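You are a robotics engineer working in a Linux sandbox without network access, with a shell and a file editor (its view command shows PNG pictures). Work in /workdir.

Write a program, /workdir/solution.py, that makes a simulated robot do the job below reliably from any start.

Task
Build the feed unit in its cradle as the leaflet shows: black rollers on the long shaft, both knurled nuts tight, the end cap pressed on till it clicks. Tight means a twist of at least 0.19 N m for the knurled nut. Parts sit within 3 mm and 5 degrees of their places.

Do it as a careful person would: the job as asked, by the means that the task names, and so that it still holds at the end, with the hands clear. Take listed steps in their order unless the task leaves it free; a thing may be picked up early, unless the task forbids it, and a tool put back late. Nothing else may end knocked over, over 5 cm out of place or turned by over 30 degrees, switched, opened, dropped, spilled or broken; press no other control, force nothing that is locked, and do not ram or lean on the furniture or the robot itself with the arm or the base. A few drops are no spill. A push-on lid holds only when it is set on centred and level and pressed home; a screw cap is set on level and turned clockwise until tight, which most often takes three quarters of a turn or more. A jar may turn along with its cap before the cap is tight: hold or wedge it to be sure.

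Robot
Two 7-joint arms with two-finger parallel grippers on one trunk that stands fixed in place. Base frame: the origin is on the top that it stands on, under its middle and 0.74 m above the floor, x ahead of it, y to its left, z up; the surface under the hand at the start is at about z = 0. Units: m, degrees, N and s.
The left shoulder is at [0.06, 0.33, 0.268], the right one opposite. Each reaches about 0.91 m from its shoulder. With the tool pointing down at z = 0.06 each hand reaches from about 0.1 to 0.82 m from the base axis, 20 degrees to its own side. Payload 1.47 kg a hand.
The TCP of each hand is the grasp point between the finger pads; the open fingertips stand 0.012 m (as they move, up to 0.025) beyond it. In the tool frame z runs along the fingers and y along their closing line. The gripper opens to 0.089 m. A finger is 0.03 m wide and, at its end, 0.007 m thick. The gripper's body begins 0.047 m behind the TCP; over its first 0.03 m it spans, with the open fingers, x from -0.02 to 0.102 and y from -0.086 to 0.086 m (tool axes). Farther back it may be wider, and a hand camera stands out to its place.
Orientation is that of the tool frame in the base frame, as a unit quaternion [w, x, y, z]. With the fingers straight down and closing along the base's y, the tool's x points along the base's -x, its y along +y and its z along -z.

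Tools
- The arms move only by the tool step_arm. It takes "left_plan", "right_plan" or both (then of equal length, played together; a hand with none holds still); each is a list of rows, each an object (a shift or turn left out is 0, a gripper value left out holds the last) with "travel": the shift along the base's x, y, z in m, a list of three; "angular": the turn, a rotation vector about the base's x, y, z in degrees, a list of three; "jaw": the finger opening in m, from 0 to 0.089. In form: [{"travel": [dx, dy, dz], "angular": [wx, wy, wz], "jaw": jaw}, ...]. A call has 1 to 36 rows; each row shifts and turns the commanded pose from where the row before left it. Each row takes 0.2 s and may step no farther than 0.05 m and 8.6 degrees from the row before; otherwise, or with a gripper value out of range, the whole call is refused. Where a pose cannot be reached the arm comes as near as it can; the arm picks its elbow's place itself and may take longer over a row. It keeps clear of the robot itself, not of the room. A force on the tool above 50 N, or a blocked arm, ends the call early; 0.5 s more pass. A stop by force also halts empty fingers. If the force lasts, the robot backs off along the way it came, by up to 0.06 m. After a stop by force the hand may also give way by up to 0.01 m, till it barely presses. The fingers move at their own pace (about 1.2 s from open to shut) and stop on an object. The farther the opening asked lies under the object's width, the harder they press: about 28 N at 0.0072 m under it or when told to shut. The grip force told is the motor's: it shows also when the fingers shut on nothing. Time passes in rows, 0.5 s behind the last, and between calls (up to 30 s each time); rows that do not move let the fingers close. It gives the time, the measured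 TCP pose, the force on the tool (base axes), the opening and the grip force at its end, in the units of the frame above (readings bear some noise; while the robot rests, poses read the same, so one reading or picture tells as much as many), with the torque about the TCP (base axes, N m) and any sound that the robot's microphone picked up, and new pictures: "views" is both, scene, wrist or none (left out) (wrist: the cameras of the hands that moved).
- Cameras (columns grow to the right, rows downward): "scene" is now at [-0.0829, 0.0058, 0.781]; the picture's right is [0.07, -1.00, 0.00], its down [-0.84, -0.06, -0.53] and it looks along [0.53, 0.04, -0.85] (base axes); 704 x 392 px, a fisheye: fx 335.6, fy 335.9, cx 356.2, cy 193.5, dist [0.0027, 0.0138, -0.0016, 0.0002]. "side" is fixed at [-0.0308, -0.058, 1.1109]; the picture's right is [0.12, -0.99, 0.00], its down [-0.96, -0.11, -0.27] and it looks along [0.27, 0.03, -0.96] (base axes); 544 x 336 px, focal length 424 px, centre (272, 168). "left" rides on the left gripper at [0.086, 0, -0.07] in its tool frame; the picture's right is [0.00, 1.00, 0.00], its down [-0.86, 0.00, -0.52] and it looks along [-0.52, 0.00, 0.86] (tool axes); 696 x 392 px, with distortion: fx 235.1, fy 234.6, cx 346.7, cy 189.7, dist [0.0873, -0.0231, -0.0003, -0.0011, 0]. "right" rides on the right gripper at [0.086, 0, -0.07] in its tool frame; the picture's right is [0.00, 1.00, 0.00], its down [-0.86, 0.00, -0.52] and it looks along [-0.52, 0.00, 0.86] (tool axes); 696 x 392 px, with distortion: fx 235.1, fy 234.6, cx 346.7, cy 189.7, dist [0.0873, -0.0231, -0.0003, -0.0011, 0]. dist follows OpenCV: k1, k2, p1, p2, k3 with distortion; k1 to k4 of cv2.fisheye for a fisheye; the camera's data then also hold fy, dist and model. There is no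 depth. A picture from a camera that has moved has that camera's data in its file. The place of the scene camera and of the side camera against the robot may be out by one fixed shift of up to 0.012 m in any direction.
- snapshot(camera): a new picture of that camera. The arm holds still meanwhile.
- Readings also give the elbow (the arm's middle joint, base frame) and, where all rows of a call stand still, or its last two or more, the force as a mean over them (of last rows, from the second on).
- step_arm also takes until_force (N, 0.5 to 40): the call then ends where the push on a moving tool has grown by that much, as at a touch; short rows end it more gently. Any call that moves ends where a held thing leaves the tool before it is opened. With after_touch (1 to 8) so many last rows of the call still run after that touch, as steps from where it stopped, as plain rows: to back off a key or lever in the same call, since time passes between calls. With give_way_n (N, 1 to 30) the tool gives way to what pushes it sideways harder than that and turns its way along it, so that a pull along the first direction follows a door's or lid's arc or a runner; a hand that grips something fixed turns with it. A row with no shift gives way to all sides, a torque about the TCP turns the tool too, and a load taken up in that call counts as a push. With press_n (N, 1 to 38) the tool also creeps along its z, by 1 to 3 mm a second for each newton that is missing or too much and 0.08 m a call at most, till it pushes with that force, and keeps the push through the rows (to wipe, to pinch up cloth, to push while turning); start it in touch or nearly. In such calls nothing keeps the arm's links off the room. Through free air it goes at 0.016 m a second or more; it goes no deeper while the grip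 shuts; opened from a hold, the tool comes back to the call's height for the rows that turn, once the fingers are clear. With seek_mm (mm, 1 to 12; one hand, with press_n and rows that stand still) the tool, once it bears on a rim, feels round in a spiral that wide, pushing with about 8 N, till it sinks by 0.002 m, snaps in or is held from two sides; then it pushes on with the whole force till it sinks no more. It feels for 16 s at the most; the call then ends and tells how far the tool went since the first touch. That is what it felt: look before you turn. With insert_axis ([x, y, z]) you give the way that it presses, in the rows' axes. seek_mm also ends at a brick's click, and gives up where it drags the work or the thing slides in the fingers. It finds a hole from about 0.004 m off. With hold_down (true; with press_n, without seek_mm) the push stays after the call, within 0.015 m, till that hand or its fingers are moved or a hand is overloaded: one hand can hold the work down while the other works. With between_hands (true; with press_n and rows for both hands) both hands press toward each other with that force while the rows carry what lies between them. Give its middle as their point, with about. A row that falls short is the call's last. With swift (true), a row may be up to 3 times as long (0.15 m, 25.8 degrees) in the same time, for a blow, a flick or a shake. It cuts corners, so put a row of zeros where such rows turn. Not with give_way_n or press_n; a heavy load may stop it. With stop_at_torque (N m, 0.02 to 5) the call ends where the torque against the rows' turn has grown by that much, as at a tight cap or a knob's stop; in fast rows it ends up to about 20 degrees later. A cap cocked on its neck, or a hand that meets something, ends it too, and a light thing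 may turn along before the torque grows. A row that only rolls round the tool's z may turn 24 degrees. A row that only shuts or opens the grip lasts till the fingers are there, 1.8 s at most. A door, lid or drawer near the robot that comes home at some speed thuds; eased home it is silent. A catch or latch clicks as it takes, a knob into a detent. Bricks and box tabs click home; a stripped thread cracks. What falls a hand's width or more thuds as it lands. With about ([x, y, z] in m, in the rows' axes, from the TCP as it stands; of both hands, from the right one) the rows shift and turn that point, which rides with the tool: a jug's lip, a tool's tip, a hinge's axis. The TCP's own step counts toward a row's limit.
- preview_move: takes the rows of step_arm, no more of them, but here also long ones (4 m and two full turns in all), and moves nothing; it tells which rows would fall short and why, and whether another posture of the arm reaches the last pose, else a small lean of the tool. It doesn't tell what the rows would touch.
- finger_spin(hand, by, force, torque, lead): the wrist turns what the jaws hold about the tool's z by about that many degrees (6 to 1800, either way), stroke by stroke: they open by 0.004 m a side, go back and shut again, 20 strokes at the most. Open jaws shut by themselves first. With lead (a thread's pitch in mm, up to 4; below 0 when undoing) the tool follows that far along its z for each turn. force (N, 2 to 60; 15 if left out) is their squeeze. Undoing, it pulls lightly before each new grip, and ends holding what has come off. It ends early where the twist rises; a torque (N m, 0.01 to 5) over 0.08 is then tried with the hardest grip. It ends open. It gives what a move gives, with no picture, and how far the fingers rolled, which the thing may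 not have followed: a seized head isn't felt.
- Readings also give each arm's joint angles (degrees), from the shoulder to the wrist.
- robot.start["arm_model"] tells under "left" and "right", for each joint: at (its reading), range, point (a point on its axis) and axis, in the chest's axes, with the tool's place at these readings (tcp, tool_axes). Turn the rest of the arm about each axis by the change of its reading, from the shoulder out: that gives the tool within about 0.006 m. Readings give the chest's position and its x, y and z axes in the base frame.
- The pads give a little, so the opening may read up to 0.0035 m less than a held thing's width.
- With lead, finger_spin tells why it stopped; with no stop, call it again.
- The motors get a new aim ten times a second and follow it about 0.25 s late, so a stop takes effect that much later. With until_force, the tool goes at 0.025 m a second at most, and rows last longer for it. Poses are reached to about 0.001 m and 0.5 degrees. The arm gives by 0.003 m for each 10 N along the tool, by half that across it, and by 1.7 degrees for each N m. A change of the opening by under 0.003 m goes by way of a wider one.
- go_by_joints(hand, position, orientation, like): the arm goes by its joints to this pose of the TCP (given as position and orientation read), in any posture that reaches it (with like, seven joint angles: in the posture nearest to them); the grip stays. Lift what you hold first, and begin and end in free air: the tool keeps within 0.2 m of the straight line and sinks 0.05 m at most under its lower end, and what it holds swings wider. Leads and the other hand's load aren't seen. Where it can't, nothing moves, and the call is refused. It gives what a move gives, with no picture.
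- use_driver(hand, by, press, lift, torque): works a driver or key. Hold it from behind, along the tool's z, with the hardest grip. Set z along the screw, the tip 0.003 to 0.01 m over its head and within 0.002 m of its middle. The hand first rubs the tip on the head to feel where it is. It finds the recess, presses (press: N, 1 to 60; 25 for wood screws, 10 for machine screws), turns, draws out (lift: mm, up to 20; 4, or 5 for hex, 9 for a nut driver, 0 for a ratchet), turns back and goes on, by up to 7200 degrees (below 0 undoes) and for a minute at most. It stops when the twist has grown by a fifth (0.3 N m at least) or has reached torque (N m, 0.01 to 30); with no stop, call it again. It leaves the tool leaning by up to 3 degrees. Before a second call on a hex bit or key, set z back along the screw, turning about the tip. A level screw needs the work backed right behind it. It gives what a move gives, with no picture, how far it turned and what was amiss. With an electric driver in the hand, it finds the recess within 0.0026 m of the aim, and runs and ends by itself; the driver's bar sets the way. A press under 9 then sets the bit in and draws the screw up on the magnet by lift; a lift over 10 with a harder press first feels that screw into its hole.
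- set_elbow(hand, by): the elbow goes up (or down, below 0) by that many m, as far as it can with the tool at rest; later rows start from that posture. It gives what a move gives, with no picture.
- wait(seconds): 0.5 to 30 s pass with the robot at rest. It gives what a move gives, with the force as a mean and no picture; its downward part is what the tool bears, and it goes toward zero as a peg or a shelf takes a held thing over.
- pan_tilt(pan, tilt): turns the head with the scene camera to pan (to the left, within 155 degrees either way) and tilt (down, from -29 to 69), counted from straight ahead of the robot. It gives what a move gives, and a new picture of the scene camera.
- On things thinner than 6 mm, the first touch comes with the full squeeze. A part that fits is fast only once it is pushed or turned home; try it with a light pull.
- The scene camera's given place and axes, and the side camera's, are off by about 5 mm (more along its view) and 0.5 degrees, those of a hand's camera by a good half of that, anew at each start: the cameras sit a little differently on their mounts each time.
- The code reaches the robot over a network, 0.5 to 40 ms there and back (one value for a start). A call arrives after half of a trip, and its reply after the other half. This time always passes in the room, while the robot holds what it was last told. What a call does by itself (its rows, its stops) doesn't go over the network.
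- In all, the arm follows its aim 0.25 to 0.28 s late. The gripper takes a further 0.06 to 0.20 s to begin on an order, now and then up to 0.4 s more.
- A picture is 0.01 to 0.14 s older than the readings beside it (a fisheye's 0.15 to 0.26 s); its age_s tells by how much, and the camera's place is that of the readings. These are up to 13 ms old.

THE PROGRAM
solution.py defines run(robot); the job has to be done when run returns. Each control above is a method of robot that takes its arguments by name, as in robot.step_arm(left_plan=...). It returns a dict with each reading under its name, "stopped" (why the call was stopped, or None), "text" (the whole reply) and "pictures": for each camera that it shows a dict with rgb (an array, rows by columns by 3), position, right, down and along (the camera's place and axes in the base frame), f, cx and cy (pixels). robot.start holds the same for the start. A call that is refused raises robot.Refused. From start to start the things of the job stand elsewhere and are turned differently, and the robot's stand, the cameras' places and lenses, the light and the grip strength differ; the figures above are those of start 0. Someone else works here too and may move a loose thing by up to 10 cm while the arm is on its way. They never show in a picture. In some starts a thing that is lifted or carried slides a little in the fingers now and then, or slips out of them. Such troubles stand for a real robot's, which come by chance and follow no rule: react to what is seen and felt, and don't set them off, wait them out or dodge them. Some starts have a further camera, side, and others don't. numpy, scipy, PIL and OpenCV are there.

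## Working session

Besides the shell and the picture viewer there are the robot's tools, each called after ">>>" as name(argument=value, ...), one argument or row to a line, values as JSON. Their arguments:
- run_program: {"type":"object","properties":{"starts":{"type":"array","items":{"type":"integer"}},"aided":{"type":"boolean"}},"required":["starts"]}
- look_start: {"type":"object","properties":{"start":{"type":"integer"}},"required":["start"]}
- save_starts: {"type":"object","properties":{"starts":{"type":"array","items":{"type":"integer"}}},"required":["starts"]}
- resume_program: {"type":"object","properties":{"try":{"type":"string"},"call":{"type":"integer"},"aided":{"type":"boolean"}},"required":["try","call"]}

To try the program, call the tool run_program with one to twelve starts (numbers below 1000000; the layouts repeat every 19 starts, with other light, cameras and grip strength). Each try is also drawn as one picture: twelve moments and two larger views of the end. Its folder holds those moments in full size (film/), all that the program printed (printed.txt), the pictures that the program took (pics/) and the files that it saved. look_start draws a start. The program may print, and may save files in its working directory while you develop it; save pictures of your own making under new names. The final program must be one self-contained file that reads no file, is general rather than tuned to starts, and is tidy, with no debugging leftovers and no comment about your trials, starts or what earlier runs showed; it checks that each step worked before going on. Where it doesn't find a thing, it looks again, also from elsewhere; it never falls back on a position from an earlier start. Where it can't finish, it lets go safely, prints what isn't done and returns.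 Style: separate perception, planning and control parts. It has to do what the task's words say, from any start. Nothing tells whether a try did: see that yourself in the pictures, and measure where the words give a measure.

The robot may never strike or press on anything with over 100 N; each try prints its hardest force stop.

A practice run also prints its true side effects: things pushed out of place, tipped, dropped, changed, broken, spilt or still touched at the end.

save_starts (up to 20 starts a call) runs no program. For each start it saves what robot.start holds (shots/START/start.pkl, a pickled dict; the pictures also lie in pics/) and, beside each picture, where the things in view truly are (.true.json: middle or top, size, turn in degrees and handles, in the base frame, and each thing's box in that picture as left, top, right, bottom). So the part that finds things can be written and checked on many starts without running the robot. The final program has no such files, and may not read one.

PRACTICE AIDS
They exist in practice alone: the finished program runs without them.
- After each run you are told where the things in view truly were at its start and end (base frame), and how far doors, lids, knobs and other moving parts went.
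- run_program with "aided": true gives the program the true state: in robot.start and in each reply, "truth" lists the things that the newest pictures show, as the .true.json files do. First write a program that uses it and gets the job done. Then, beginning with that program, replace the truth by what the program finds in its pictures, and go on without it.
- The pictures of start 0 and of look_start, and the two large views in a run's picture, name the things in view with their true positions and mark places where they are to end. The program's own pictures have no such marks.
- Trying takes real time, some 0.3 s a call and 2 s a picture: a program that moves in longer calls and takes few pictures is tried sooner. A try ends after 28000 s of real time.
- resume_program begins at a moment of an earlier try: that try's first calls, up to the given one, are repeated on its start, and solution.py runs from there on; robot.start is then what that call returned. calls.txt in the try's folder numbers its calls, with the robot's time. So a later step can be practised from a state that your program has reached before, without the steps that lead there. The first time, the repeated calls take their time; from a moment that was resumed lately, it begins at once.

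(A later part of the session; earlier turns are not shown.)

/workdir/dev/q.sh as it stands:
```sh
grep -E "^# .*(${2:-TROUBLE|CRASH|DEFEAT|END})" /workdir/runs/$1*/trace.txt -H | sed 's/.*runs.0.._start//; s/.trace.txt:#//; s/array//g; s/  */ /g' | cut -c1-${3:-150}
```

>>> run_program(
  starts=[76,77,78,80,83,84,85,86,88,89,92,93],
  aided=true,
)

```text
start 76: the program ran to its end; ended at 1308 s after 643 calls; force stops 0; side effects: none; picture: runs/027_start76/film.png
truly, at the start (base frame, m): lower frame middle [0.474, 0.237, 0.054], turned -87.0 degrees; top plate middle [0.466, -0.137, 0.005], turned -88.0 degrees; flanged bush middle [0.247, 0.241, 0.009], turned 103.0 degrees; flanged bush middle [0.129, 0.007, 0.009], turned -19.0 degrees; flanged bush middle [0.189, 0.032, 0.009], turned 157.0 degrees; flanged bush middle [0.238, -0.087, 0.009], turned 41.0 degrees; long drive shaft middle [0.392, 0.274, 0.068], turned -90.0 degrees; short idler shaft middle [0.392, 0.226, 0.056], turned -90.0 degrees; rubber roller middle [0.167, -0.089, 0.01], turned -125.0 degrees; spacer sleeve middle [0.396, -0.123, 0.006], turned -153.0 degrees; rubber roller middle [0.189, -0.293, 0.01], turned -40.0 degrees; spacer sleeve middle [0.346, -0.281, 0.006], turned -91.0 degrees; nylon roller middle [0.426, 0.073, 0.01], turned -117.0 degrees; spacer sleeve middle [0.401, -0.344, 0.006], turned -88.0 degrees; nylon roller middle [0.487, 0.005, 0.01], turned -79.0 degrees; belt pulley middle [0.333, -0.225, 0.007], turned -39.0 degrees
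truly, at the end (base frame, m): lower frame middle [0.322, -0.025, 0.062], turned -90.0 degrees; top plate middle [0.322, -0.025, 0.1], turned -91.0 degrees; flanged bush middle [0.247, 0.241, 0.009], turned 103.0 degrees; flanged bush middle [0.322, -0.04, 0.019], turned -165.0 degrees; flanged bush middle [0.189, 0.032, 0.009], turned 157.0 degrees; flanged bush middle [0.322, -0.01, 0.019], turned 41.0 degrees; long drive shaft middle [0.392, 0.274, 0.068], turned -90.0 degrees; short idler shaft middle [0.392, 0.226, 0.056], turned -90.0 degrees; spacer sleeve middle [0.253, -0.271, 0.006], turned -40.0 degrees; rubber roller middle [0.167, -0.089, 0.01], turned -125.0 degrees; spacer sleeve middle [0.396, -0.123, 0.006], turned -153.0 degrees; rubber roller middle [0.189, -0.293, 0.01], turned -40.0 degrees; spacer sleeve middle [0.346, -0.281, 0.006], turned -91.0 degrees; nylon roller middle [0.426, 0.073, 0.01], turned -117.0 degrees; spacer sleeve middle [0.401, -0.344, 0.006], turned -88.0 degrees; nylon roller middle [0.487, 0.005, 0.01], turned -79.0 degrees

start 77: the program ran to its end; ended at 1006 s after 476 calls; force stops 0; side effects: none; picture: runs/027_start77/film.png
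truly, at the start (base frame, m): lower frame middle [0.44, 0.033, 0.054], turned 92.0 degrees; top plate middle [0.386, -0.282, 0.005], turned 80.0 degrees; flanged bush middle [0.429, 0.173, 0.009], turned 161.0 degrees; flanged bush middle [0.064, 0.087, 0.009], turned 61.0 degrees; flanged bush middle [0.214, 0.304, 0.009], turned 59.0 degrees; flanged bush middle [0.211, 0.17, 0.009], turned 57.0 degrees; long drive shaft middle [0.392, 0.274, 0.068], turned -90.0 degrees; short idler shaft middle [0.392, 0.226, 0.056], turned -90.0 degrees; spacer sleeve middle [0.259, -0.135, 0.006], turned 136.0 degrees; rubber roller middle [0.246, -0.191, 0.01], turned 85.0 degrees; spacer sleeve middle [0.229, 0.069, 0.006], turned -28.0 degrees; rubber roller middle [0.56, -0.311, 0.01], turned -14.0 degrees; spacer sleeve middle [0.183, -0.257, 0.006], turned -62.0 degrees; nylon roller middle [0.452, -0.12, 0.01], turned -43.0 degrees; spacer sleeve middle [0.206, -0.045, 0.006], turned -110.0 degrees; nylon roller middle [0.273, -0.305, 0.01], turned 80.0 degrees
truly, at the end (base frame, m): lower frame middle [0.322, -0.025, 0.062], turned 90.0 degrees; top plate middle [0.322, -0.024, 0.1], turned 90.0 degrees; flanged bush middle [0.322, -0.04, 0.019], turned 1.0 degrees; flanged bush middle [0.064, 0.087, 0.009], turned 61.0 degrees; flanged bush middle [0.322, -0.009, 0.019], turned -19.0 degrees; flanged bush middle [0.211, 0.17, 0.009], turned 57.0 degrees; long drive shaft middle [0.392, 0.274, 0.068], turned -90.0 degrees; short idler shaft middle [0.392, 0.226, 0.056], turned -90.0 degrees; spacer sleeve middle [0.259, -0.135, 0.006], turned 136.0 degrees; rubber roller middle [0.246, -0.191, 0.01], turned 85.0 degrees; spacer sleeve middle [0.229, 0.069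, 0.006], turned -28.0 degrees; rubber roller middle [0.56, -0.311, 0.01], turned -14.0 degrees; spacer sleeve middle [0.183, -0.257, 0.006], turned -62.0 degrees; nylon roller middle [0.452, -0.12, 0.01], turned -43.0 degrees; spacer sleeve middle [0.206, -0.045, 0.006], turned -110.0 degrees; nylon roller middle [0.273, -0.305, 0.01], turned 80.0 degrees

start 78: the program ran to its end; ended at 3654 s after 1529 calls; force stops 0; side effects: none; picture: runs/027_start78/film.png
truly, at the start (base frame, m): lower frame middle [0.482, 0.076, 0.054], turned -96.0 degrees; top plate middle [0.48, -0.122, 0.005], turned -109.0 degrees; flanged bush middle [0.181, 0.087, 0.009], turned 83.0 degrees; flanged bush middle [0.583, 0.234, 0.009], turned 147.0 degrees; flanged bush middle [0.246, 0.068, 0.009], turned 102.0 degrees; flanged bush middle [0.422, 0.014, 0.009], turned 56.0 degrees; long drive shaft middle [0.392, 0.274, 0.068], turned -90.0 degrees; short idler shaft middle [0.392, 0.226, 0.056], turned -90.0 degrees; spacer sleeve middle [0.22, 0.006, 0.006], turned -92.0 degrees; rubber roller middle [0.383, 0.089, 0.01], turned 157.0 degrees; spacer sleeve middle [0.344, -0.342, 0.006], turned -26.0 degrees; rubber roller middle [0.231, -0.048, 0.01], turned 179.0 degrees; spacer sleeve middle [0.327, -0.257, 0.006], turned 88.0 degrees; nylon roller middle [0.349, -0.164, 0.01], turned 146.0 degrees; spacer sleeve middle [0.475, -0.249, 0.006], turned -95.0 degrees; nylon roller middle [0.392, -0.055, 0.01], turned -141.0 degrees
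truly, at the end (base frame, m): lower frame middle [0.322, -0.025, 0.062], turned 90.0 degrees; top plate middle [0.322, -0.024, 0.1], turned -90.0 degrees; flanged bush middle [0.181, 0.087, 0.009], turned 83.0 degrees; flanged bush middle [0.321, -0.04, 0.019], turned 139.0 degrees; flanged bush middle [0.246, 0.068, 0.009], turned 102.0 degrees; flanged bush middle [0.322, -0.009, 0.019], turned 76.0 degrees; long drive shaft middle [0.392, 0.274, 0.068], turned -90.0 degrees; short idler shaft middle [0.392, 0.226, 0.056], turned -90.0 degrees; spacer sleeve middle [0.22, 0.006, 0.006], turned -92.0 degrees; rubber roller middle [0.383, 0.089, 0.01], turned 157.0 degrees; spacer sleeve middle [0.344, -0.342, 0.006], turned -26.0 degrees; rubber roller middle [0.231, -0.048, 0.01], turned 179.0 degrees; spacer sleeve middle [0.327, -0.257, 0.006], turned 88.0 degrees; nylon roller middle [0.395, -0.289, 0.01], turned 179.0 degrees; spacer sleeve middle [0.475, -0.249, 0.006], turned -95.0 degrees; nylon roller middle [0.399, -0.057, 0.01], turned -144.0 degrees

start 80: the program ran to its end; ended at 1088 s after 537 calls; force stops 0; side effects: none; picture: runs/027_start80/film.png
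truly, at the start (base frame, m): lower frame middle [0.449, 0.068, 0.054], turned -87.0 degrees; top plate middle [0.463, -0.134, 0.005], turned -89.0 degrees; flanged bush middle [0.121, -0.022, 0.009], turned -171.0 degrees; flanged bush middle [0.263, -0.192, 0.009], turned 89.0 degrees; flanged bush middle [0.151, 0.244, 0.009], turned 9.0 degrees; flanged bush middle [0.246, 0.247, 0.009], turned 59.0 degrees; long drive shaft middle [0.392, 0.274, 0.068], turned -90.0 degrees; short idler shaft middle [0.392, 0.226, 0.056], turned -90.0 degrees; spacer sleeve middle [0.442, -0.28, 0.006], turned 159.0 degrees; rubber roller middle [0.393, -0.264, 0.01], turned 171.0 degrees; spacer sleeve middle [0.188, -0.213, 0.006], turned 115.0 degrees; rubber roller middle [0.143, -0.09, 0.01], turned -163.0 degrees; spacer sleeve middle [0.422, -0.323, 0.006], turned 40.0 degrees; nylon roller middle [0.301, -0.303, 0.01], turned -174.0 degrees; spacer sleeve middle [0.229, -0.128, 0.006], turned 75.0 degrees; nylon roller middle [0.181, -0.163, 0.01], turned -34.0 degrees
truly, at the end (base frame, m): lower frame middle [0.322, -0.025, 0.062], turned -90.0 degrees; top plate middle [0.322, -0.026, 0.1], turned -90.0 degrees; flanged bush middle [0.121, -0.022, 0.009], turned -171.0 degrees; flanged bush middle [0.263, -0.192, 0.009], turned 89.0 degrees; flanged bush middle [0.322, -0.009, 0.019], turned -20.0 degrees; flanged bush middle [0.322, -0.04, 0.019], turned 74.0 degrees; long drive shaft middle [0.392, 0.274, 0.068], turned -90.0 degrees; short idler shaft middle [0.392, 0.226, 0.056], turned -90.0 degrees; spacer sleeve middle [0.442, -0.28, 0.006], turned 159.0 degrees; rubber roller middle [0.393, -0.264, 0.01], turned 171.0 degrees; spacer sleeve middle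 [0.188, -0.213, 0.006], turned 115.0 degrees; rubber roller middle [0.143, -0.09, 0.01], turned -163.0 degrees; spacer sleeve middle [0.422, -0.323, 0.006], turned 40.0 degrees; nylon roller middle [0.301, -0.303, 0.01], turned -174.0 degrees; spacer sleeve middle [0.229, -0.128, 0.006], turned 75.0 degrees; nylon roller middle [0.181, -0.163, 0.01], turned -34.0 degrees

start 83: the program ran to its end; ended at 1636 s after 971 calls; force stops 0; side effects: none; picture: runs/027_start83/film.png
truly, at the start (base frame, m): lower frame middle [0.459, -0.071, 0.054], turned -112.0 degrees; top plate middle [0.221, -0.331, 0.005], turned -50.0 degrees; flanged bush middle [0.199, -0.053, 0.009], turned 6.0 degrees; flanged bush middle [0.399, -0.212, 0.009], turned 62.0 degrees; flanged bush middle [0.49, 0.145, 0.009], turned -28.0 degrees; flanged bush middle [0.494, 0.056, 0.009], turned 148.0 degrees; long drive shaft middle [0.392, 0.174, 0.068], turned -90.0 degrees; short idler shaft middle [0.392, 0.126, 0.056], turned -90.0 degrees; spacer sleeve middle [0.371, -0.004, 0.006], turned -107.0 degrees; rubber roller middle [0.27, -0.453, 0.01], turned -136.0 degrees; spacer sleeve middle [0.446, -0.258, 0.006], turned 165.0 degrees; rubber roller middle [0.365, -0.284, 0.01], turned 95.0 degrees; nylon roller middle [0.206, -0.176, 0.01], turned -63.0 degrees; spacer sleeve middle [0.329, -0.426, 0.006], turned -8.0 degrees; nylon roller middle [0.493, -0.294, 0.01], turned 132.0 degrees; belt pulley middle [0.457, -0.444, 0.007], turned -126.0 degrees
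truly, at the end (base frame, m): lower frame middle [0.322, -0.125, 0.062], turned -90.0 degrees; top plate middle [0.322, -0.124, 0.1], turned -90.0 degrees; flanged bush middle [0.199, -0.053, 0.009], turned 6.0 degrees; flanged bush middle [0.324, -0.14, 0.025], turned 34.0 degrees; flanged bush middle [0.49, 0.145, 0.009], turned -28.0 degrees; flanged bush middle [0.322, -0.109, 0.019], turned 136.0 degrees; long drive shaft middle [0.392, 0.174, 0.068], turned -90.0 degrees; short idler shaft middle [0.392, 0.126, 0.056], turned -90.0 degrees; spacer sleeve middle [0.371, -0.004, 0.006], turned -107.0 degrees; rubber roller middle [0.331, -0.363, 0.01], turned -95.0 degrees; spacer sleeve middle [0.446, -0.258, 0.006], turned 165.0 degrees; rubber roller middle [0.365, -0.284, 0.01], turned 95.0 degrees; spacer sleeve middle [0.159, -0.444, 0.006], turned -163.0 degrees; nylon roller middle [0.206, -0.176, 0.01], turned -63.0 degrees; spacer sleeve middle [0.329, -0.426, 0.006], turned -8.0 degrees; nylon roller middle [0.493, -0.294, 0.01], turned 132.0 degrees

start 84: the program ran to its end; ended at 1546 s after 841 calls; force stops 0; side effects: none; picture: runs/027_start84/film.png
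truly, at the start (base frame, m): lower frame middle [0.475, 0.105, 0.054], turned -78.0 degrees; top plate middle [0.463, -0.076, 0.005], turned -90.0 degrees; flanged bush middle [0.203, 0.001, 0.009], turned 143.0 degrees; flanged bush middle [0.238, 0.303, 0.009], turned -169.0 degrees; flanged bush middle [0.222, 0.064, 0.009], turned -111.0 degrees; flanged bush middle [0.35, 0.207, 0.009], turned 127.0 degrees; long drive shaft middle [0.392, 0.274, 0.068], turned -90.0 degrees; short idler shaft middle [0.392, 0.226, 0.056], turned -90.0 degrees; spacer sleeve middle [0.404, -0.004, 0.006], turned 87.0 degrees; rubber roller middle [0.458, -0.2, 0.01], turned 124.0 degrees; spacer sleeve middle [0.23, -0.254, 0.006], turned 127.0 degrees; rubber roller middle [0.459, -0.317, 0.01], turned 178.0 degrees; nylon roller middle [0.156, -0.289, 0.01], turned -9.0 degrees; spacer sleeve middle [0.443, -0.266, 0.006], turned -89.0 degrees; nylon roller middle [0.356, -0.161, 0.01], turned 176.0 degrees; belt pulley middle [0.207, -0.08, 0.007], turned -68.0 degrees
truly, at the end (base frame, m): lower frame middle [0.322, -0.025, 0.062], turned -90.0 degrees; top plate middle [0.322, -0.025, 0.1], turned -90.0 degrees; flanged bush middle [0.203, 0.001, 0.009], turned 143.0 degrees; flanged bush middle [0.238, 0.303, 0.009], turned -169.0 degrees; flanged bush middle [0.322, -0.009, 0.019], turned -121.0 degrees; flanged bush middle [0.322, -0.041, 0.019], turned -33.0 degrees; long drive shaft middle [0.392, 0.274, 0.068], turned -90.0 degrees; short idler shaft middle [0.392, 0.226, 0.056], turned -90.0 degrees; spacer sleeve middle [0.408, -0.004, 0.006], turned 88.0 degrees; rubber roller middle [0.458, -0.2, 0.01], turned 124.0 degrees; spacer sleeve middle [0.23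, -0.254, 0.006], turned 127.0 degrees; rubber roller middle [0.459, -0.317, 0.01], turned 178.0 degrees; spacer sleeve middle [0.138, -0.164, 0.006], turned 41.0 degrees; nylon roller middle [0.156, -0.289, 0.01], turned -9.0 degrees; spacer sleeve middle [0.443, -0.266, 0.006], turned -89.0 degrees; nylon roller middle [0.356, -0.161, 0.01], turned 176.0 degrees

start 85: the program ran to its end; ended at 828 s after 366 calls; force stops 0; side effects: none; picture: runs/027_start85/film.png
truly, at the start (base frame, m): lower frame middle [0.443, -0.09, 0.054], turned -112.0 degrees; top plate middle [0.437, -0.286, 0.005], turned 6.0 degrees; flanged bush middle [0.192, 0.012, 0.009], turned 9.0 degrees; flanged bush middle [0.22, 0.149, 0.009], turned -107.0 degrees; flanged bush middle [0.194, -0.1, 0.009], turned 52.0 degrees; flanged bush middle [0.502, 0.113, 0.009], turned -99.0 degrees; long drive shaft middle [0.392, 0.074, 0.068], turned -90.0 degrees; short idler shaft middle [0.392, 0.026, 0.056], turned -90.0 degrees; spacer sleeve middle [0.368, -0.365, 0.006], turned 151.0 degrees; rubber roller middle [0.185, -0.243, 0.01], turned -25.0 degrees; spacer sleeve middle [0.377, -0.526, 0.006], turned -136.0 degrees; rubber roller middle [0.441, -0.387, 0.01], turned 153.0 degrees; spacer sleeve middle [0.303, -0.403, 0.006], turned -117.0 degrees; nylon roller middle [0.4, -0.213, 0.01], turned -50.0 degrees; spacer sleeve middle [0.191, -0.394, 0.006], turned 138.0 degrees; nylon roller middle [0.258, -0.426, 0.01], turned 78.0 degrees
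truly, at the end (base frame, m): lower frame middle [0.322, -0.225, 0.062], turned -90.0 degrees; top plate middle [0.322, -0.225, 0.1], turned 89.0 degrees; flanged bush middle [0.322, -0.241, 0.019], turned -42.0 degrees; flanged bush middle [0.22, 0.149, 0.009], turned -107.0 degrees; flanged bush middle [0.322, -0.21, 0.019], turned 61.0 degrees; flanged bush middle [0.502, 0.113, 0.009], turned -99.0 degrees; long drive shaft middle [0.392, 0.074, 0.068], turned -90.0 degrees; short idler shaft middle [0.392, 0.026, 0.056], turned -90.0 degrees; spacer sleeve middle [0.368, -0.365, 0.006], turned 151.0 degrees; rubber roller middle [0.185, -0.243, 0.01], turned -25.0 degrees; spacer sleeve middle [0.377, -0.526, 0.006], turned -136.0 degrees; rubber roller middle [0.441, -0.387, 0.01], turned 153.0 degrees; spacer sleeve middle [0.303, -0.403, 0.006], turned -117.0 degrees; nylon roller middle [0.4, -0.213, 0.01], turned -50.0 degrees; spacer sleeve middle [0.191, -0.394, 0.006], turned 138.0 degrees; nylon roller middle [0.258, -0.426, 0.01], turned 78.0 degrees

start 86: the program ran to its end; ended at 1277 s after 622 calls; force stops 0; side effects: none; picture: runs/027_start86/film.png
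truly, at the start (base frame, m): lower frame middle [0.439, 0.146, 0.054], turned -22.0 degrees; top plate middle [0.477, -0.132, 0.005], turned -100.0 degrees; flanged bush middle [0.192, 0.214, 0.009], turned -113.0 degrees; flanged bush middle [0.329, 0.324, 0.009], turned -174.0 degrees; flanged bush middle [0.089, 0.072, 0.009], turned -28.0 degrees; flanged bush middle [0.383, 0.019, 0.009], turned -132.0 degrees; long drive shaft middle [0.392, 0.274, 0.068], turned -90.0 degrees; short idler shaft middle [0.392, 0.226, 0.056], turned -90.0 degrees; spacer sleeve middle [0.244, -0.057, 0.006], turned 106.0 degrees; rubber roller middle [0.404, -0.08, 0.01], turned 154.0 degrees; spacer sleeve middle [0.117, 0.025, 0.006], turned -91.0 degrees; rubber roller middle [0.251, -0.154, 0.01], turned -52.0 degrees; spacer sleeve middle [0.491, -0.318, 0.006], turned -34.0 degrees; nylon roller middle [0.365, -0.24, 0.01], turned 5.0 degrees; spacer sleeve middle [0.452, -0.289, 0.006], turned 58.0 degrees; nylon roller middle [0.357, -0.35, 0.01], turned 159.0 degrees
truly, at the end (base frame, m): lower frame middle [0.322, -0.025, 0.062], turned 90.0 degrees; top plate middle [0.322, -0.024, 0.1], turned -91.0 degrees; flanged bush middle [0.322, -0.009, 0.019], turned -154.0 degrees; flanged bush middle [0.329, 0.324, 0.009], turned -174.0 degrees; flanged bush middle [0.322, -0.041, 0.019], turned -105.0 degrees; flanged bush middle [0.383, 0.019, 0.009], turned -132.0 degrees; long drive shaft middle [0.392, 0.274, 0.068], turned -90.0 degrees; short idler shaft middle [0.392, 0.226, 0.056], turned -90.0 degrees; spacer sleeve middle [0.244, -0.057, 0.006], turned 106.0 degrees; rubber roller middle [0.404, -0.08, 0.01], turned 154.0 degrees; spacer sleeve middle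 [0.117, 0.025, 0.006], turned -91.0 degrees; rubber roller middle [0.251, -0.154, 0.01], turned -52.0 degrees; spacer sleeve middle [0.491, -0.318, 0.006], turned -34.0 degrees; nylon roller middle [0.365, -0.24, 0.01], turned 5.0 degrees; spacer sleeve middle [0.452, -0.289, 0.006], turned 58.0 degrees; nylon roller middle [0.357, -0.35, 0.01], turned 159.0 degrees

start 88: the program ran to its end; ended at 1283 s after 595 calls; force stops 0; side effects: none; picture: runs/027_start88/film.png
truly, at the start (base frame, m): lower frame middle [0.425, 0.155, 0.054], turned -76.0 degrees; top plate middle [0.421, -0.072, 0.005], turned 95.0 degrees; flanged bush middle [0.159, 0.084, 0.009], turned 120.0 degrees; flanged bush middle [0.187, -0.045, 0.009], turned -179.0 degrees; flanged bush middle [0.299, 0.264, 0.009], turned -104.0 degrees; flanged bush middle [0.141, -0.04, 0.009], turned -6.0 degrees; long drive shaft middle [0.342, 0.224, 0.068], turned -90.0 degrees; short idler shaft middle [0.342, 0.176, 0.056], turned -90.0 degrees; spacer sleeve middle [0.372, -0.196, 0.006], turned 129.0 degrees; rubber roller middle [0.335, -0.255, 0.01], turned -39.0 degrees; spacer sleeve middle [0.319, -0.385, 0.006], turned -87.0 degrees; rubber roller middle [0.334, -0.013, 0.01], turned 137.0 degrees; spacer sleeve middle [0.073, -0.089, 0.006], turned 1.0 degrees; nylon roller middle [0.335, 0.047, 0.01], turned 61.0 degrees; spacer sleeve middle [0.45, -0.215, 0.006], turned -70.0 degrees; nylon roller middle [0.191, -0.199, 0.01], turned -28.0 degrees
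truly, at the end (base frame, m): lower frame middle [0.272, -0.075, 0.062], turned -90.0 degrees; top plate middle [0.272, -0.075, 0.1], turned 90.0 degrees; flanged bush middle [0.159, 0.084, 0.009], turned 120.0 degrees; flanged bush middle [0.272, -0.059, 0.019], turned 151.0 degrees; flanged bush middle [0.299, 0.264, 0.009], turned -104.0 degrees; flanged bush middle [0.272, -0.09, 0.019], turned -15.0 degrees; long drive shaft middle [0.342, 0.224, 0.068], turned -90.0 degrees; short idler shaft middle [0.342, 0.176, 0.056], turned -90.0 degrees; spacer sleeve middle [0.372, -0.196, 0.006], turned 129.0 degrees; rubber roller middle [0.335, -0.255, 0.01], turned -39.0 degrees; spacer sleeve middle [0.319, -0.385, 0.006], turned -87.0 degrees; rubber roller middle [0.334, -0.013, 0.01], turned 137.0 degrees; spacer sleeve middle [0.073, -0.089, 0.006], turned 1.0 degrees; nylon roller middle [0.335, 0.047, 0.01], turned 61.0 degrees; spacer sleeve middle [0.45, -0.215, 0.006], turned -70.0 degrees; nylon roller middle [0.191, -0.199, 0.01], turned -28.0 degrees

start 89: the program ran to its end; ended at 1135 s after 544 calls; force stops 0; side effects: none; picture: runs/027_start89/film.png
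truly, at the start (base frame, m): lower frame middle [0.462, 0.078, 0.054], turned -78.0 degrees; top plate middle [0.46, -0.114, 0.005], turned 71.0 degrees; flanged bush middle [0.43, 0.318, 0.009], turned 4.0 degrees; flanged bush middle [0.075, 0.158, 0.009], turned 8.0 degrees; flanged bush middle [0.23, -0.135, 0.009], turned 157.0 degrees; flanged bush middle [0.371, 0.065, 0.009], turned 157.0 degrees; long drive shaft middle [0.392, 0.274, 0.068], turned -90.0 degrees; short idler shaft middle [0.392, 0.226, 0.056], turned -90.0 degrees; spacer sleeve middle [0.164, 0.025, 0.006], turned 178.0 degrees; rubber roller middle [0.422, -0.305, 0.01], turned -136.0 degrees; spacer sleeve middle [0.126, -0.171, 0.006], turned 123.0 degrees; rubber roller middle [0.236, -0.261, 0.01], turned 147.0 degrees; spacer sleeve middle [0.172, -0.011, 0.006], turned -164.0 degrees; nylon roller middle [0.236, -0.033, 0.01], turned -64.0 degrees; spacer sleeve middle [0.179, -0.172, 0.006], turned 140.0 degrees; nylon roller middle [0.413, -0.241, 0.01], turned 57.0 degrees
truly, at the end (base frame, m): lower frame middle [0.322, -0.025, 0.062], turned -90.0 degrees; top plate middle [0.322, -0.025, 0.1], turned 90.0 degrees; flanged bush middle [0.43, 0.318, 0.009], turned 4.0 degrees; flanged bush middle [0.322, -0.009, 0.019], turned 38.0 degrees; flanged bush middle [0.322, -0.04, 0.019], turned 55.0 degrees; flanged bush middle [0.371, 0.065, 0.009], turned 157.0 degrees; long drive shaft middle [0.392, 0.274, 0.068], turned -90.0 degrees; short idler shaft middle [0.392, 0.226, 0.056], turned -90.0 degrees; spacer sleeve middle [0.164, 0.025, 0.006], turned 178.0 degrees; rubber roller middle [0.422, -0.305, 0.01], turned -136.0 degrees; spacer sleeve middle [0.126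, -0.171, 0.006], turned 123.0 degrees; rubber roller middle [0.236, -0.261, 0.01], turned 147.0 degrees; spacer sleeve middle [0.172, -0.011, 0.006], turned -164.0 degrees; nylon roller middle [0.232, -0.032, 0.01], turned -64.0 degrees; spacer sleeve middle [0.179, -0.172, 0.006], turned 140.0 degrees; nylon roller middle [0.413, -0.241, 0.01], turned 57.0 degrees

start 92: the program ran to its end; ended at 1474 s after 734 calls; force stops 0; side effects: none; picture: runs/027_start92/film.png
truly, at the start (base frame, m): lower frame middle [0.395, -0.029, 0.054], turned -98.0 degrees; top plate middle [0.47, -0.095, 0.005], turned -95.0 degrees; flanged bush middle [0.293, 0.249, 0.009], turned 30.0 degrees; flanged bush middle [0.215, 0.081, 0.009], turned 69.0 degrees; flanged bush middle [0.238, -0.016, 0.009], turned -153.0 degrees; flanged bush middle [0.513, 0.239, 0.009], turned -48.0 degrees; long drive shaft middle [0.392, 0.274, 0.068], turned -90.0 degrees; short idler shaft middle [0.392, 0.226, 0.056], turned -90.0 degrees; spacer sleeve middle [0.197, 0.029, 0.006], turned -107.0 degrees; rubber roller middle [0.453, -0.211, 0.01], turned 56.0 degrees; spacer sleeve middle [0.387, -0.37, 0.006], turned 103.0 degrees; rubber roller middle [0.374, -0.316, 0.01], turned 173.0 degrees; spacer sleeve middle [0.332, -0.289, 0.006], turned -87.0 degrees; nylon roller middle [0.186, -0.057, 0.01], turned 53.0 degrees; spacer sleeve middle [0.19, -0.165, 0.006], turned 172.0 degrees; nylon roller middle [0.355, -0.178, 0.01], turned -136.0 degrees
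truly, at the end (base frame, m): lower frame middle [0.322, -0.025, 0.062], turned 90.0 degrees; top plate middle [0.322, -0.025, 0.1], turned -90.0 degrees; flanged bush middle [0.322, -0.041, 0.019], turned -25.0 degrees; flanged bush middle [0.218, 0.077, 0.01], turned 23.0 degrees; flanged bush middle [0.236, -0.017, 0.009], turned -151.0 degrees; flanged bush middle [0.322, -0.01, 0.019], turned -89.0 degrees; long drive shaft middle [0.392, 0.274, 0.068], turned -90.0 degrees; short idler shaft middle [0.392, 0.226, 0.056], turned -90.0 degrees; spacer sleeve middle [0.197, 0.029, 0.006], turned -107.0 degrees; rubber roller middle [0.453, -0.211, 0.01], turned 56.0 degrees; spacer sleeve middle [0.387, -0.37, 0.006], turned 103.0 degrees; rubber roller middle [0.374, -0.316, 0.01], turned 173.0 degrees; spacer sleeve middle [0.332, -0.289, 0.006], turned -87.0 degrees; nylon roller middle [0.186, -0.057, 0.01], turned 53.0 degrees; spacer sleeve middle [0.19, -0.165, 0.006], turned 172.0 degrees; nylon roller middle [0.355, -0.178, 0.01], turned -136.0 degrees

start 93: the program ran to its end; ended at 1431 s after 802 calls; force stops 0; side effects: none; picture: runs/027_start93/film.png
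truly, at the start (base frame, m): lower frame middle [0.472, 0.07, 0.054], turned -91.0 degrees; top plate middle [0.451, -0.112, 0.005], turned -92.0 degrees; flanged bush middle [0.378, 0.14, 0.009], turned -79.0 degrees; flanged bush middle [0.158, -0.047, 0.009], turned 95.0 degrees; flanged bush middle [0.405, 0.094, 0.009], turned 91.0 degrees; flanged bush middle [0.341, -0.204, 0.009], turned -132.0 degrees; long drive shaft middle [0.392, 0.274, 0.068], turned -90.0 degrees; short idler shaft middle [0.392, 0.226, 0.056], turned -90.0 degrees; spacer sleeve middle [0.233, -0.02, 0.006], turned 46.0 degrees; rubber roller middle [0.317, -0.26, 0.01], turned -174.0 degrees; spacer sleeve middle [0.269, -0.315, 0.006], turned 81.0 degrees; rubber roller middle [0.204, -0.247, 0.01], turned 102.0 degrees; spacer sleeve middle [0.194, -0.164, 0.006], turned 102.0 degrees; nylon roller middle [0.255, -0.165, 0.01], turned -132.0 degrees; spacer sleeve middle [0.476, -0.236, 0.006], turned -96.0 degrees; nylon roller middle [0.216, -0.09, 0.01], turned 86.0 degrees
truly, at the end (base frame, m): lower frame middle [0.322, -0.027, 0.066], turned -90.0 degrees; top plate middle [0.322, -0.026, 0.103], turned -90.0 degrees; flanged bush middle [0.378, 0.14, 0.009], turned -79.0 degrees; flanged bush middle [0.322, -0.045, 0.023], turned -42.0 degrees; flanged bush middle [0.322, -0.014, 0.022], turned 76.0 degrees; flanged bush middle [0.341, -0.204, 0.009], turned -132.0 degrees; long drive shaft middle [0.392, 0.274, 0.068], turned -90.0 degrees; short idler shaft middle [0.392, 0.226, 0.056], turned -90.0 degrees; spacer sleeve middle [0.233, -0.02, 0.006], turned 46.0 degrees; rubber roller middle [0.317, -0.26, 0.01], turned -174.0 degrees; spacer sleeve middle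 [0.269, -0.315, 0.006], turned 81.0 degrees; rubber roller middle [0.204, -0.247, 0.01], turned 102.0 degrees; spacer sleeve middle [0.194, -0.164, 0.006], turned 102.0 degrees; nylon roller middle [0.255, -0.165, 0.01], turned -132.0 degrees; spacer sleeve middle [0.476, -0.236, 0.006], turned -96.0 degrees; nylon roller middle [0.216, -0.09, 0.01], turned 86.0 degrees
```

```bash
cd /workdir; sh dev/q.sh 027 "DROP|TROUBLE|CRASH|DEFEAT|END" 150 | head -120
```

```text
76 95 DROP lower frame 3 21
76 98 TROUBLE the lower frame slipped out of the fingers
76 205 TROUBLE the flanged bush is no longer where it was
76 310 DROP flanged bush 12 13
76 312 TROUBLE the flanged bush slipped out of the fingers
76 549 DROP knurled nut 9 12
76 551 TROUBLE the knurled nut slipped out of the fingers
76 643 END 6 1308.2 real 1551 cpu 108
77 129 DROP lower frame 2 9
77 132 TROUBLE the lower frame slipped out of the fingers
77 281 DROP flanged bush 15 17
77 283 TROUBLE the flanged bush slipped out of the fingers
77 476 END 6 1005.6 real 1180 cpu 88
78 92 TROUBLE the knurled nut slipped out of the fingers
78 180 DROP lower frame 1 11
78 183 TROUBLE the lower frame slipped out of the fingers
78 329 DROP flanged bush 25 29
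78 331 TROUBLE the flanged bush slipped out of the fingers
78 566 DROP knurled nut 24 28
78 568 TROUBLE the knurled nut slipped out of the fingers
78 783 TROUBLE the left hand did not get to [0.44 0.39 0.03] (stopped in row 1 (left hand): the force on the tool changed by as much as was asked; the
78 844 TROUBLE the left hand did not get to [0.48 0.19 0.04] (stopped in row 1 (left hand): the force on the tool changed by as much as was asked; the
78 1012 TROUBLE it has come off its post
78 1106 TROUBLE it has come off its post
78 1290 TROUBLE it has come off its post
78 1442 TROUBLE it has come off its post
78 1526 TROUBLE the knurled nut slipped out of the fingers
78 1526 DEFEAT the knurled nut could not be fitted
78 1529 END 5 3654.2 real 4404 cpu 411
80 127 DROP lower frame 2 10
80 130 TROUBLE the lower frame slipped out of the fingers
80 285 DROP flanged bush 12 15
80 287 TROUBLE the flanged bush slipped out of the fingers
80 537 END 6 1087.8 real 1287 cpu 55
83 153 DROP flanged bush 12 13
83 155 TROUBLE the flanged bush slipped out of the fingers
83 262 TROUBLE the knurled nut slipped out of the fingers
83 377 DROP knurled nut 11 12
83 379 TROUBLE the knurled nut slipped out of the fingers
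83 429 TROUBLE the knurled nut is no longer where it was
83 517 TROUBLE it has come off its post
83 761 TROUBLE it is nowhere to be seen
83 834 TROUBLE the right hand did not get to [ 0.26 -0.49 0.04] (stopped in row 1 (right hand): the force on the tool changed by as much as was asked;
83 888 TROUBLE the right hand did not get to [ 0.26 -0.49 0.04] (stopped in row 1 (right hand): the force on the tool changed by as much as was asked;
83 969 DEFEAT the knurled nut could not be fitted
83 971 END 5 1635.9 real 1895 cpu 254
84 97 DROP lower frame 2 12
84 100 TROUBLE the lower frame slipped out of the fingers
84 272 DROP flanged bush 20 23
84 274 TROUBLE the flanged bush slipped out of the fingers
84 403 TROUBLE the fingers did not shut properly on the flanged bush
84 635 DROP knurled nut 26 27
84 637 TROUBLE the knurled nut slipped out of the fingers
84 742 TROUBLE the knurled nut slipped out of the fingers
84 841 END 6 1546.0 real 1767 cpu 121
85 172 DROP flanged bush 16 20
85 174 TROUBLE the flanged bush slipped out of the fingers
85 366 END 6 828.2 real 960 cpu 34
86 108 DROP lower frame 3 12
86 111 TROUBLE the lower frame slipped out of the fingers
86 322 TROUBLE the flanged bush is no longer where it was
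86 390 DROP flanged bush 10 11
86 392 TROUBLE the flanged bush slipped out of the fingers
86 622 END 6 1276.6 real 1699 cpu 228
88 154 DROP flanged bush 7 11
88 156 TROUBLE the flanged bush slipped out of the fingers
88 242 TROUBLE the right hand did not get to [0.41 0.06 0.04] (stopped in row 1 (right hand): the arm was blocked (hand on something outside); the com
88 491 DROP knurled nut 17 21
88 493 TROUBLE the knurled nut slipped out of the fingers
88 595 END 6 1282.6 real 1537 cpu 98
89 189 DROP flanged bush 11 14
89 191 TROUBLE the flanged bush slipped out of the fingers
89 440 DROP knurled nut 15 16
89 442 TROUBLE the knurled nut slipped out of the fingers
89 544 END 6 1135.1 real 1361 cpu 89
92 97 DROP lower frame 2 7
92 100 TROUBLE the lower frame slipped out of the fingers
92 189 TROUBLE the lower frame slipped out of the fingers
92 420 DROP flanged bush 20 22
92 422 TROUBLE the flanged bush slipped out of the fingers
92 601 DROP knurled nut 16 17
92 603 TROUBLE the knurled nut slipped out of the fingers
92 734 END 6 1474.4 real 2085 cpu 394
93 109 DROP lower frame 1 11
93 112 TROUBLE the lower frame slipped out of the fingers
93 255 DROP flanged bush 11 14
93 257 TROUBLE the flanged bush slipped out of the fingers
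93 492 DROP knurled nut 11 12
93 494 TROUBLE the knurled nut slipped out of the fingers
93 542 TROUBLE the knurled nut is no longer where it was
93 724 TROUBLE it does not go in
93 799 DEFEAT a knurled nut does not screw down tight
93 802 END 5 1431.3 real 1760 cpu 116
```

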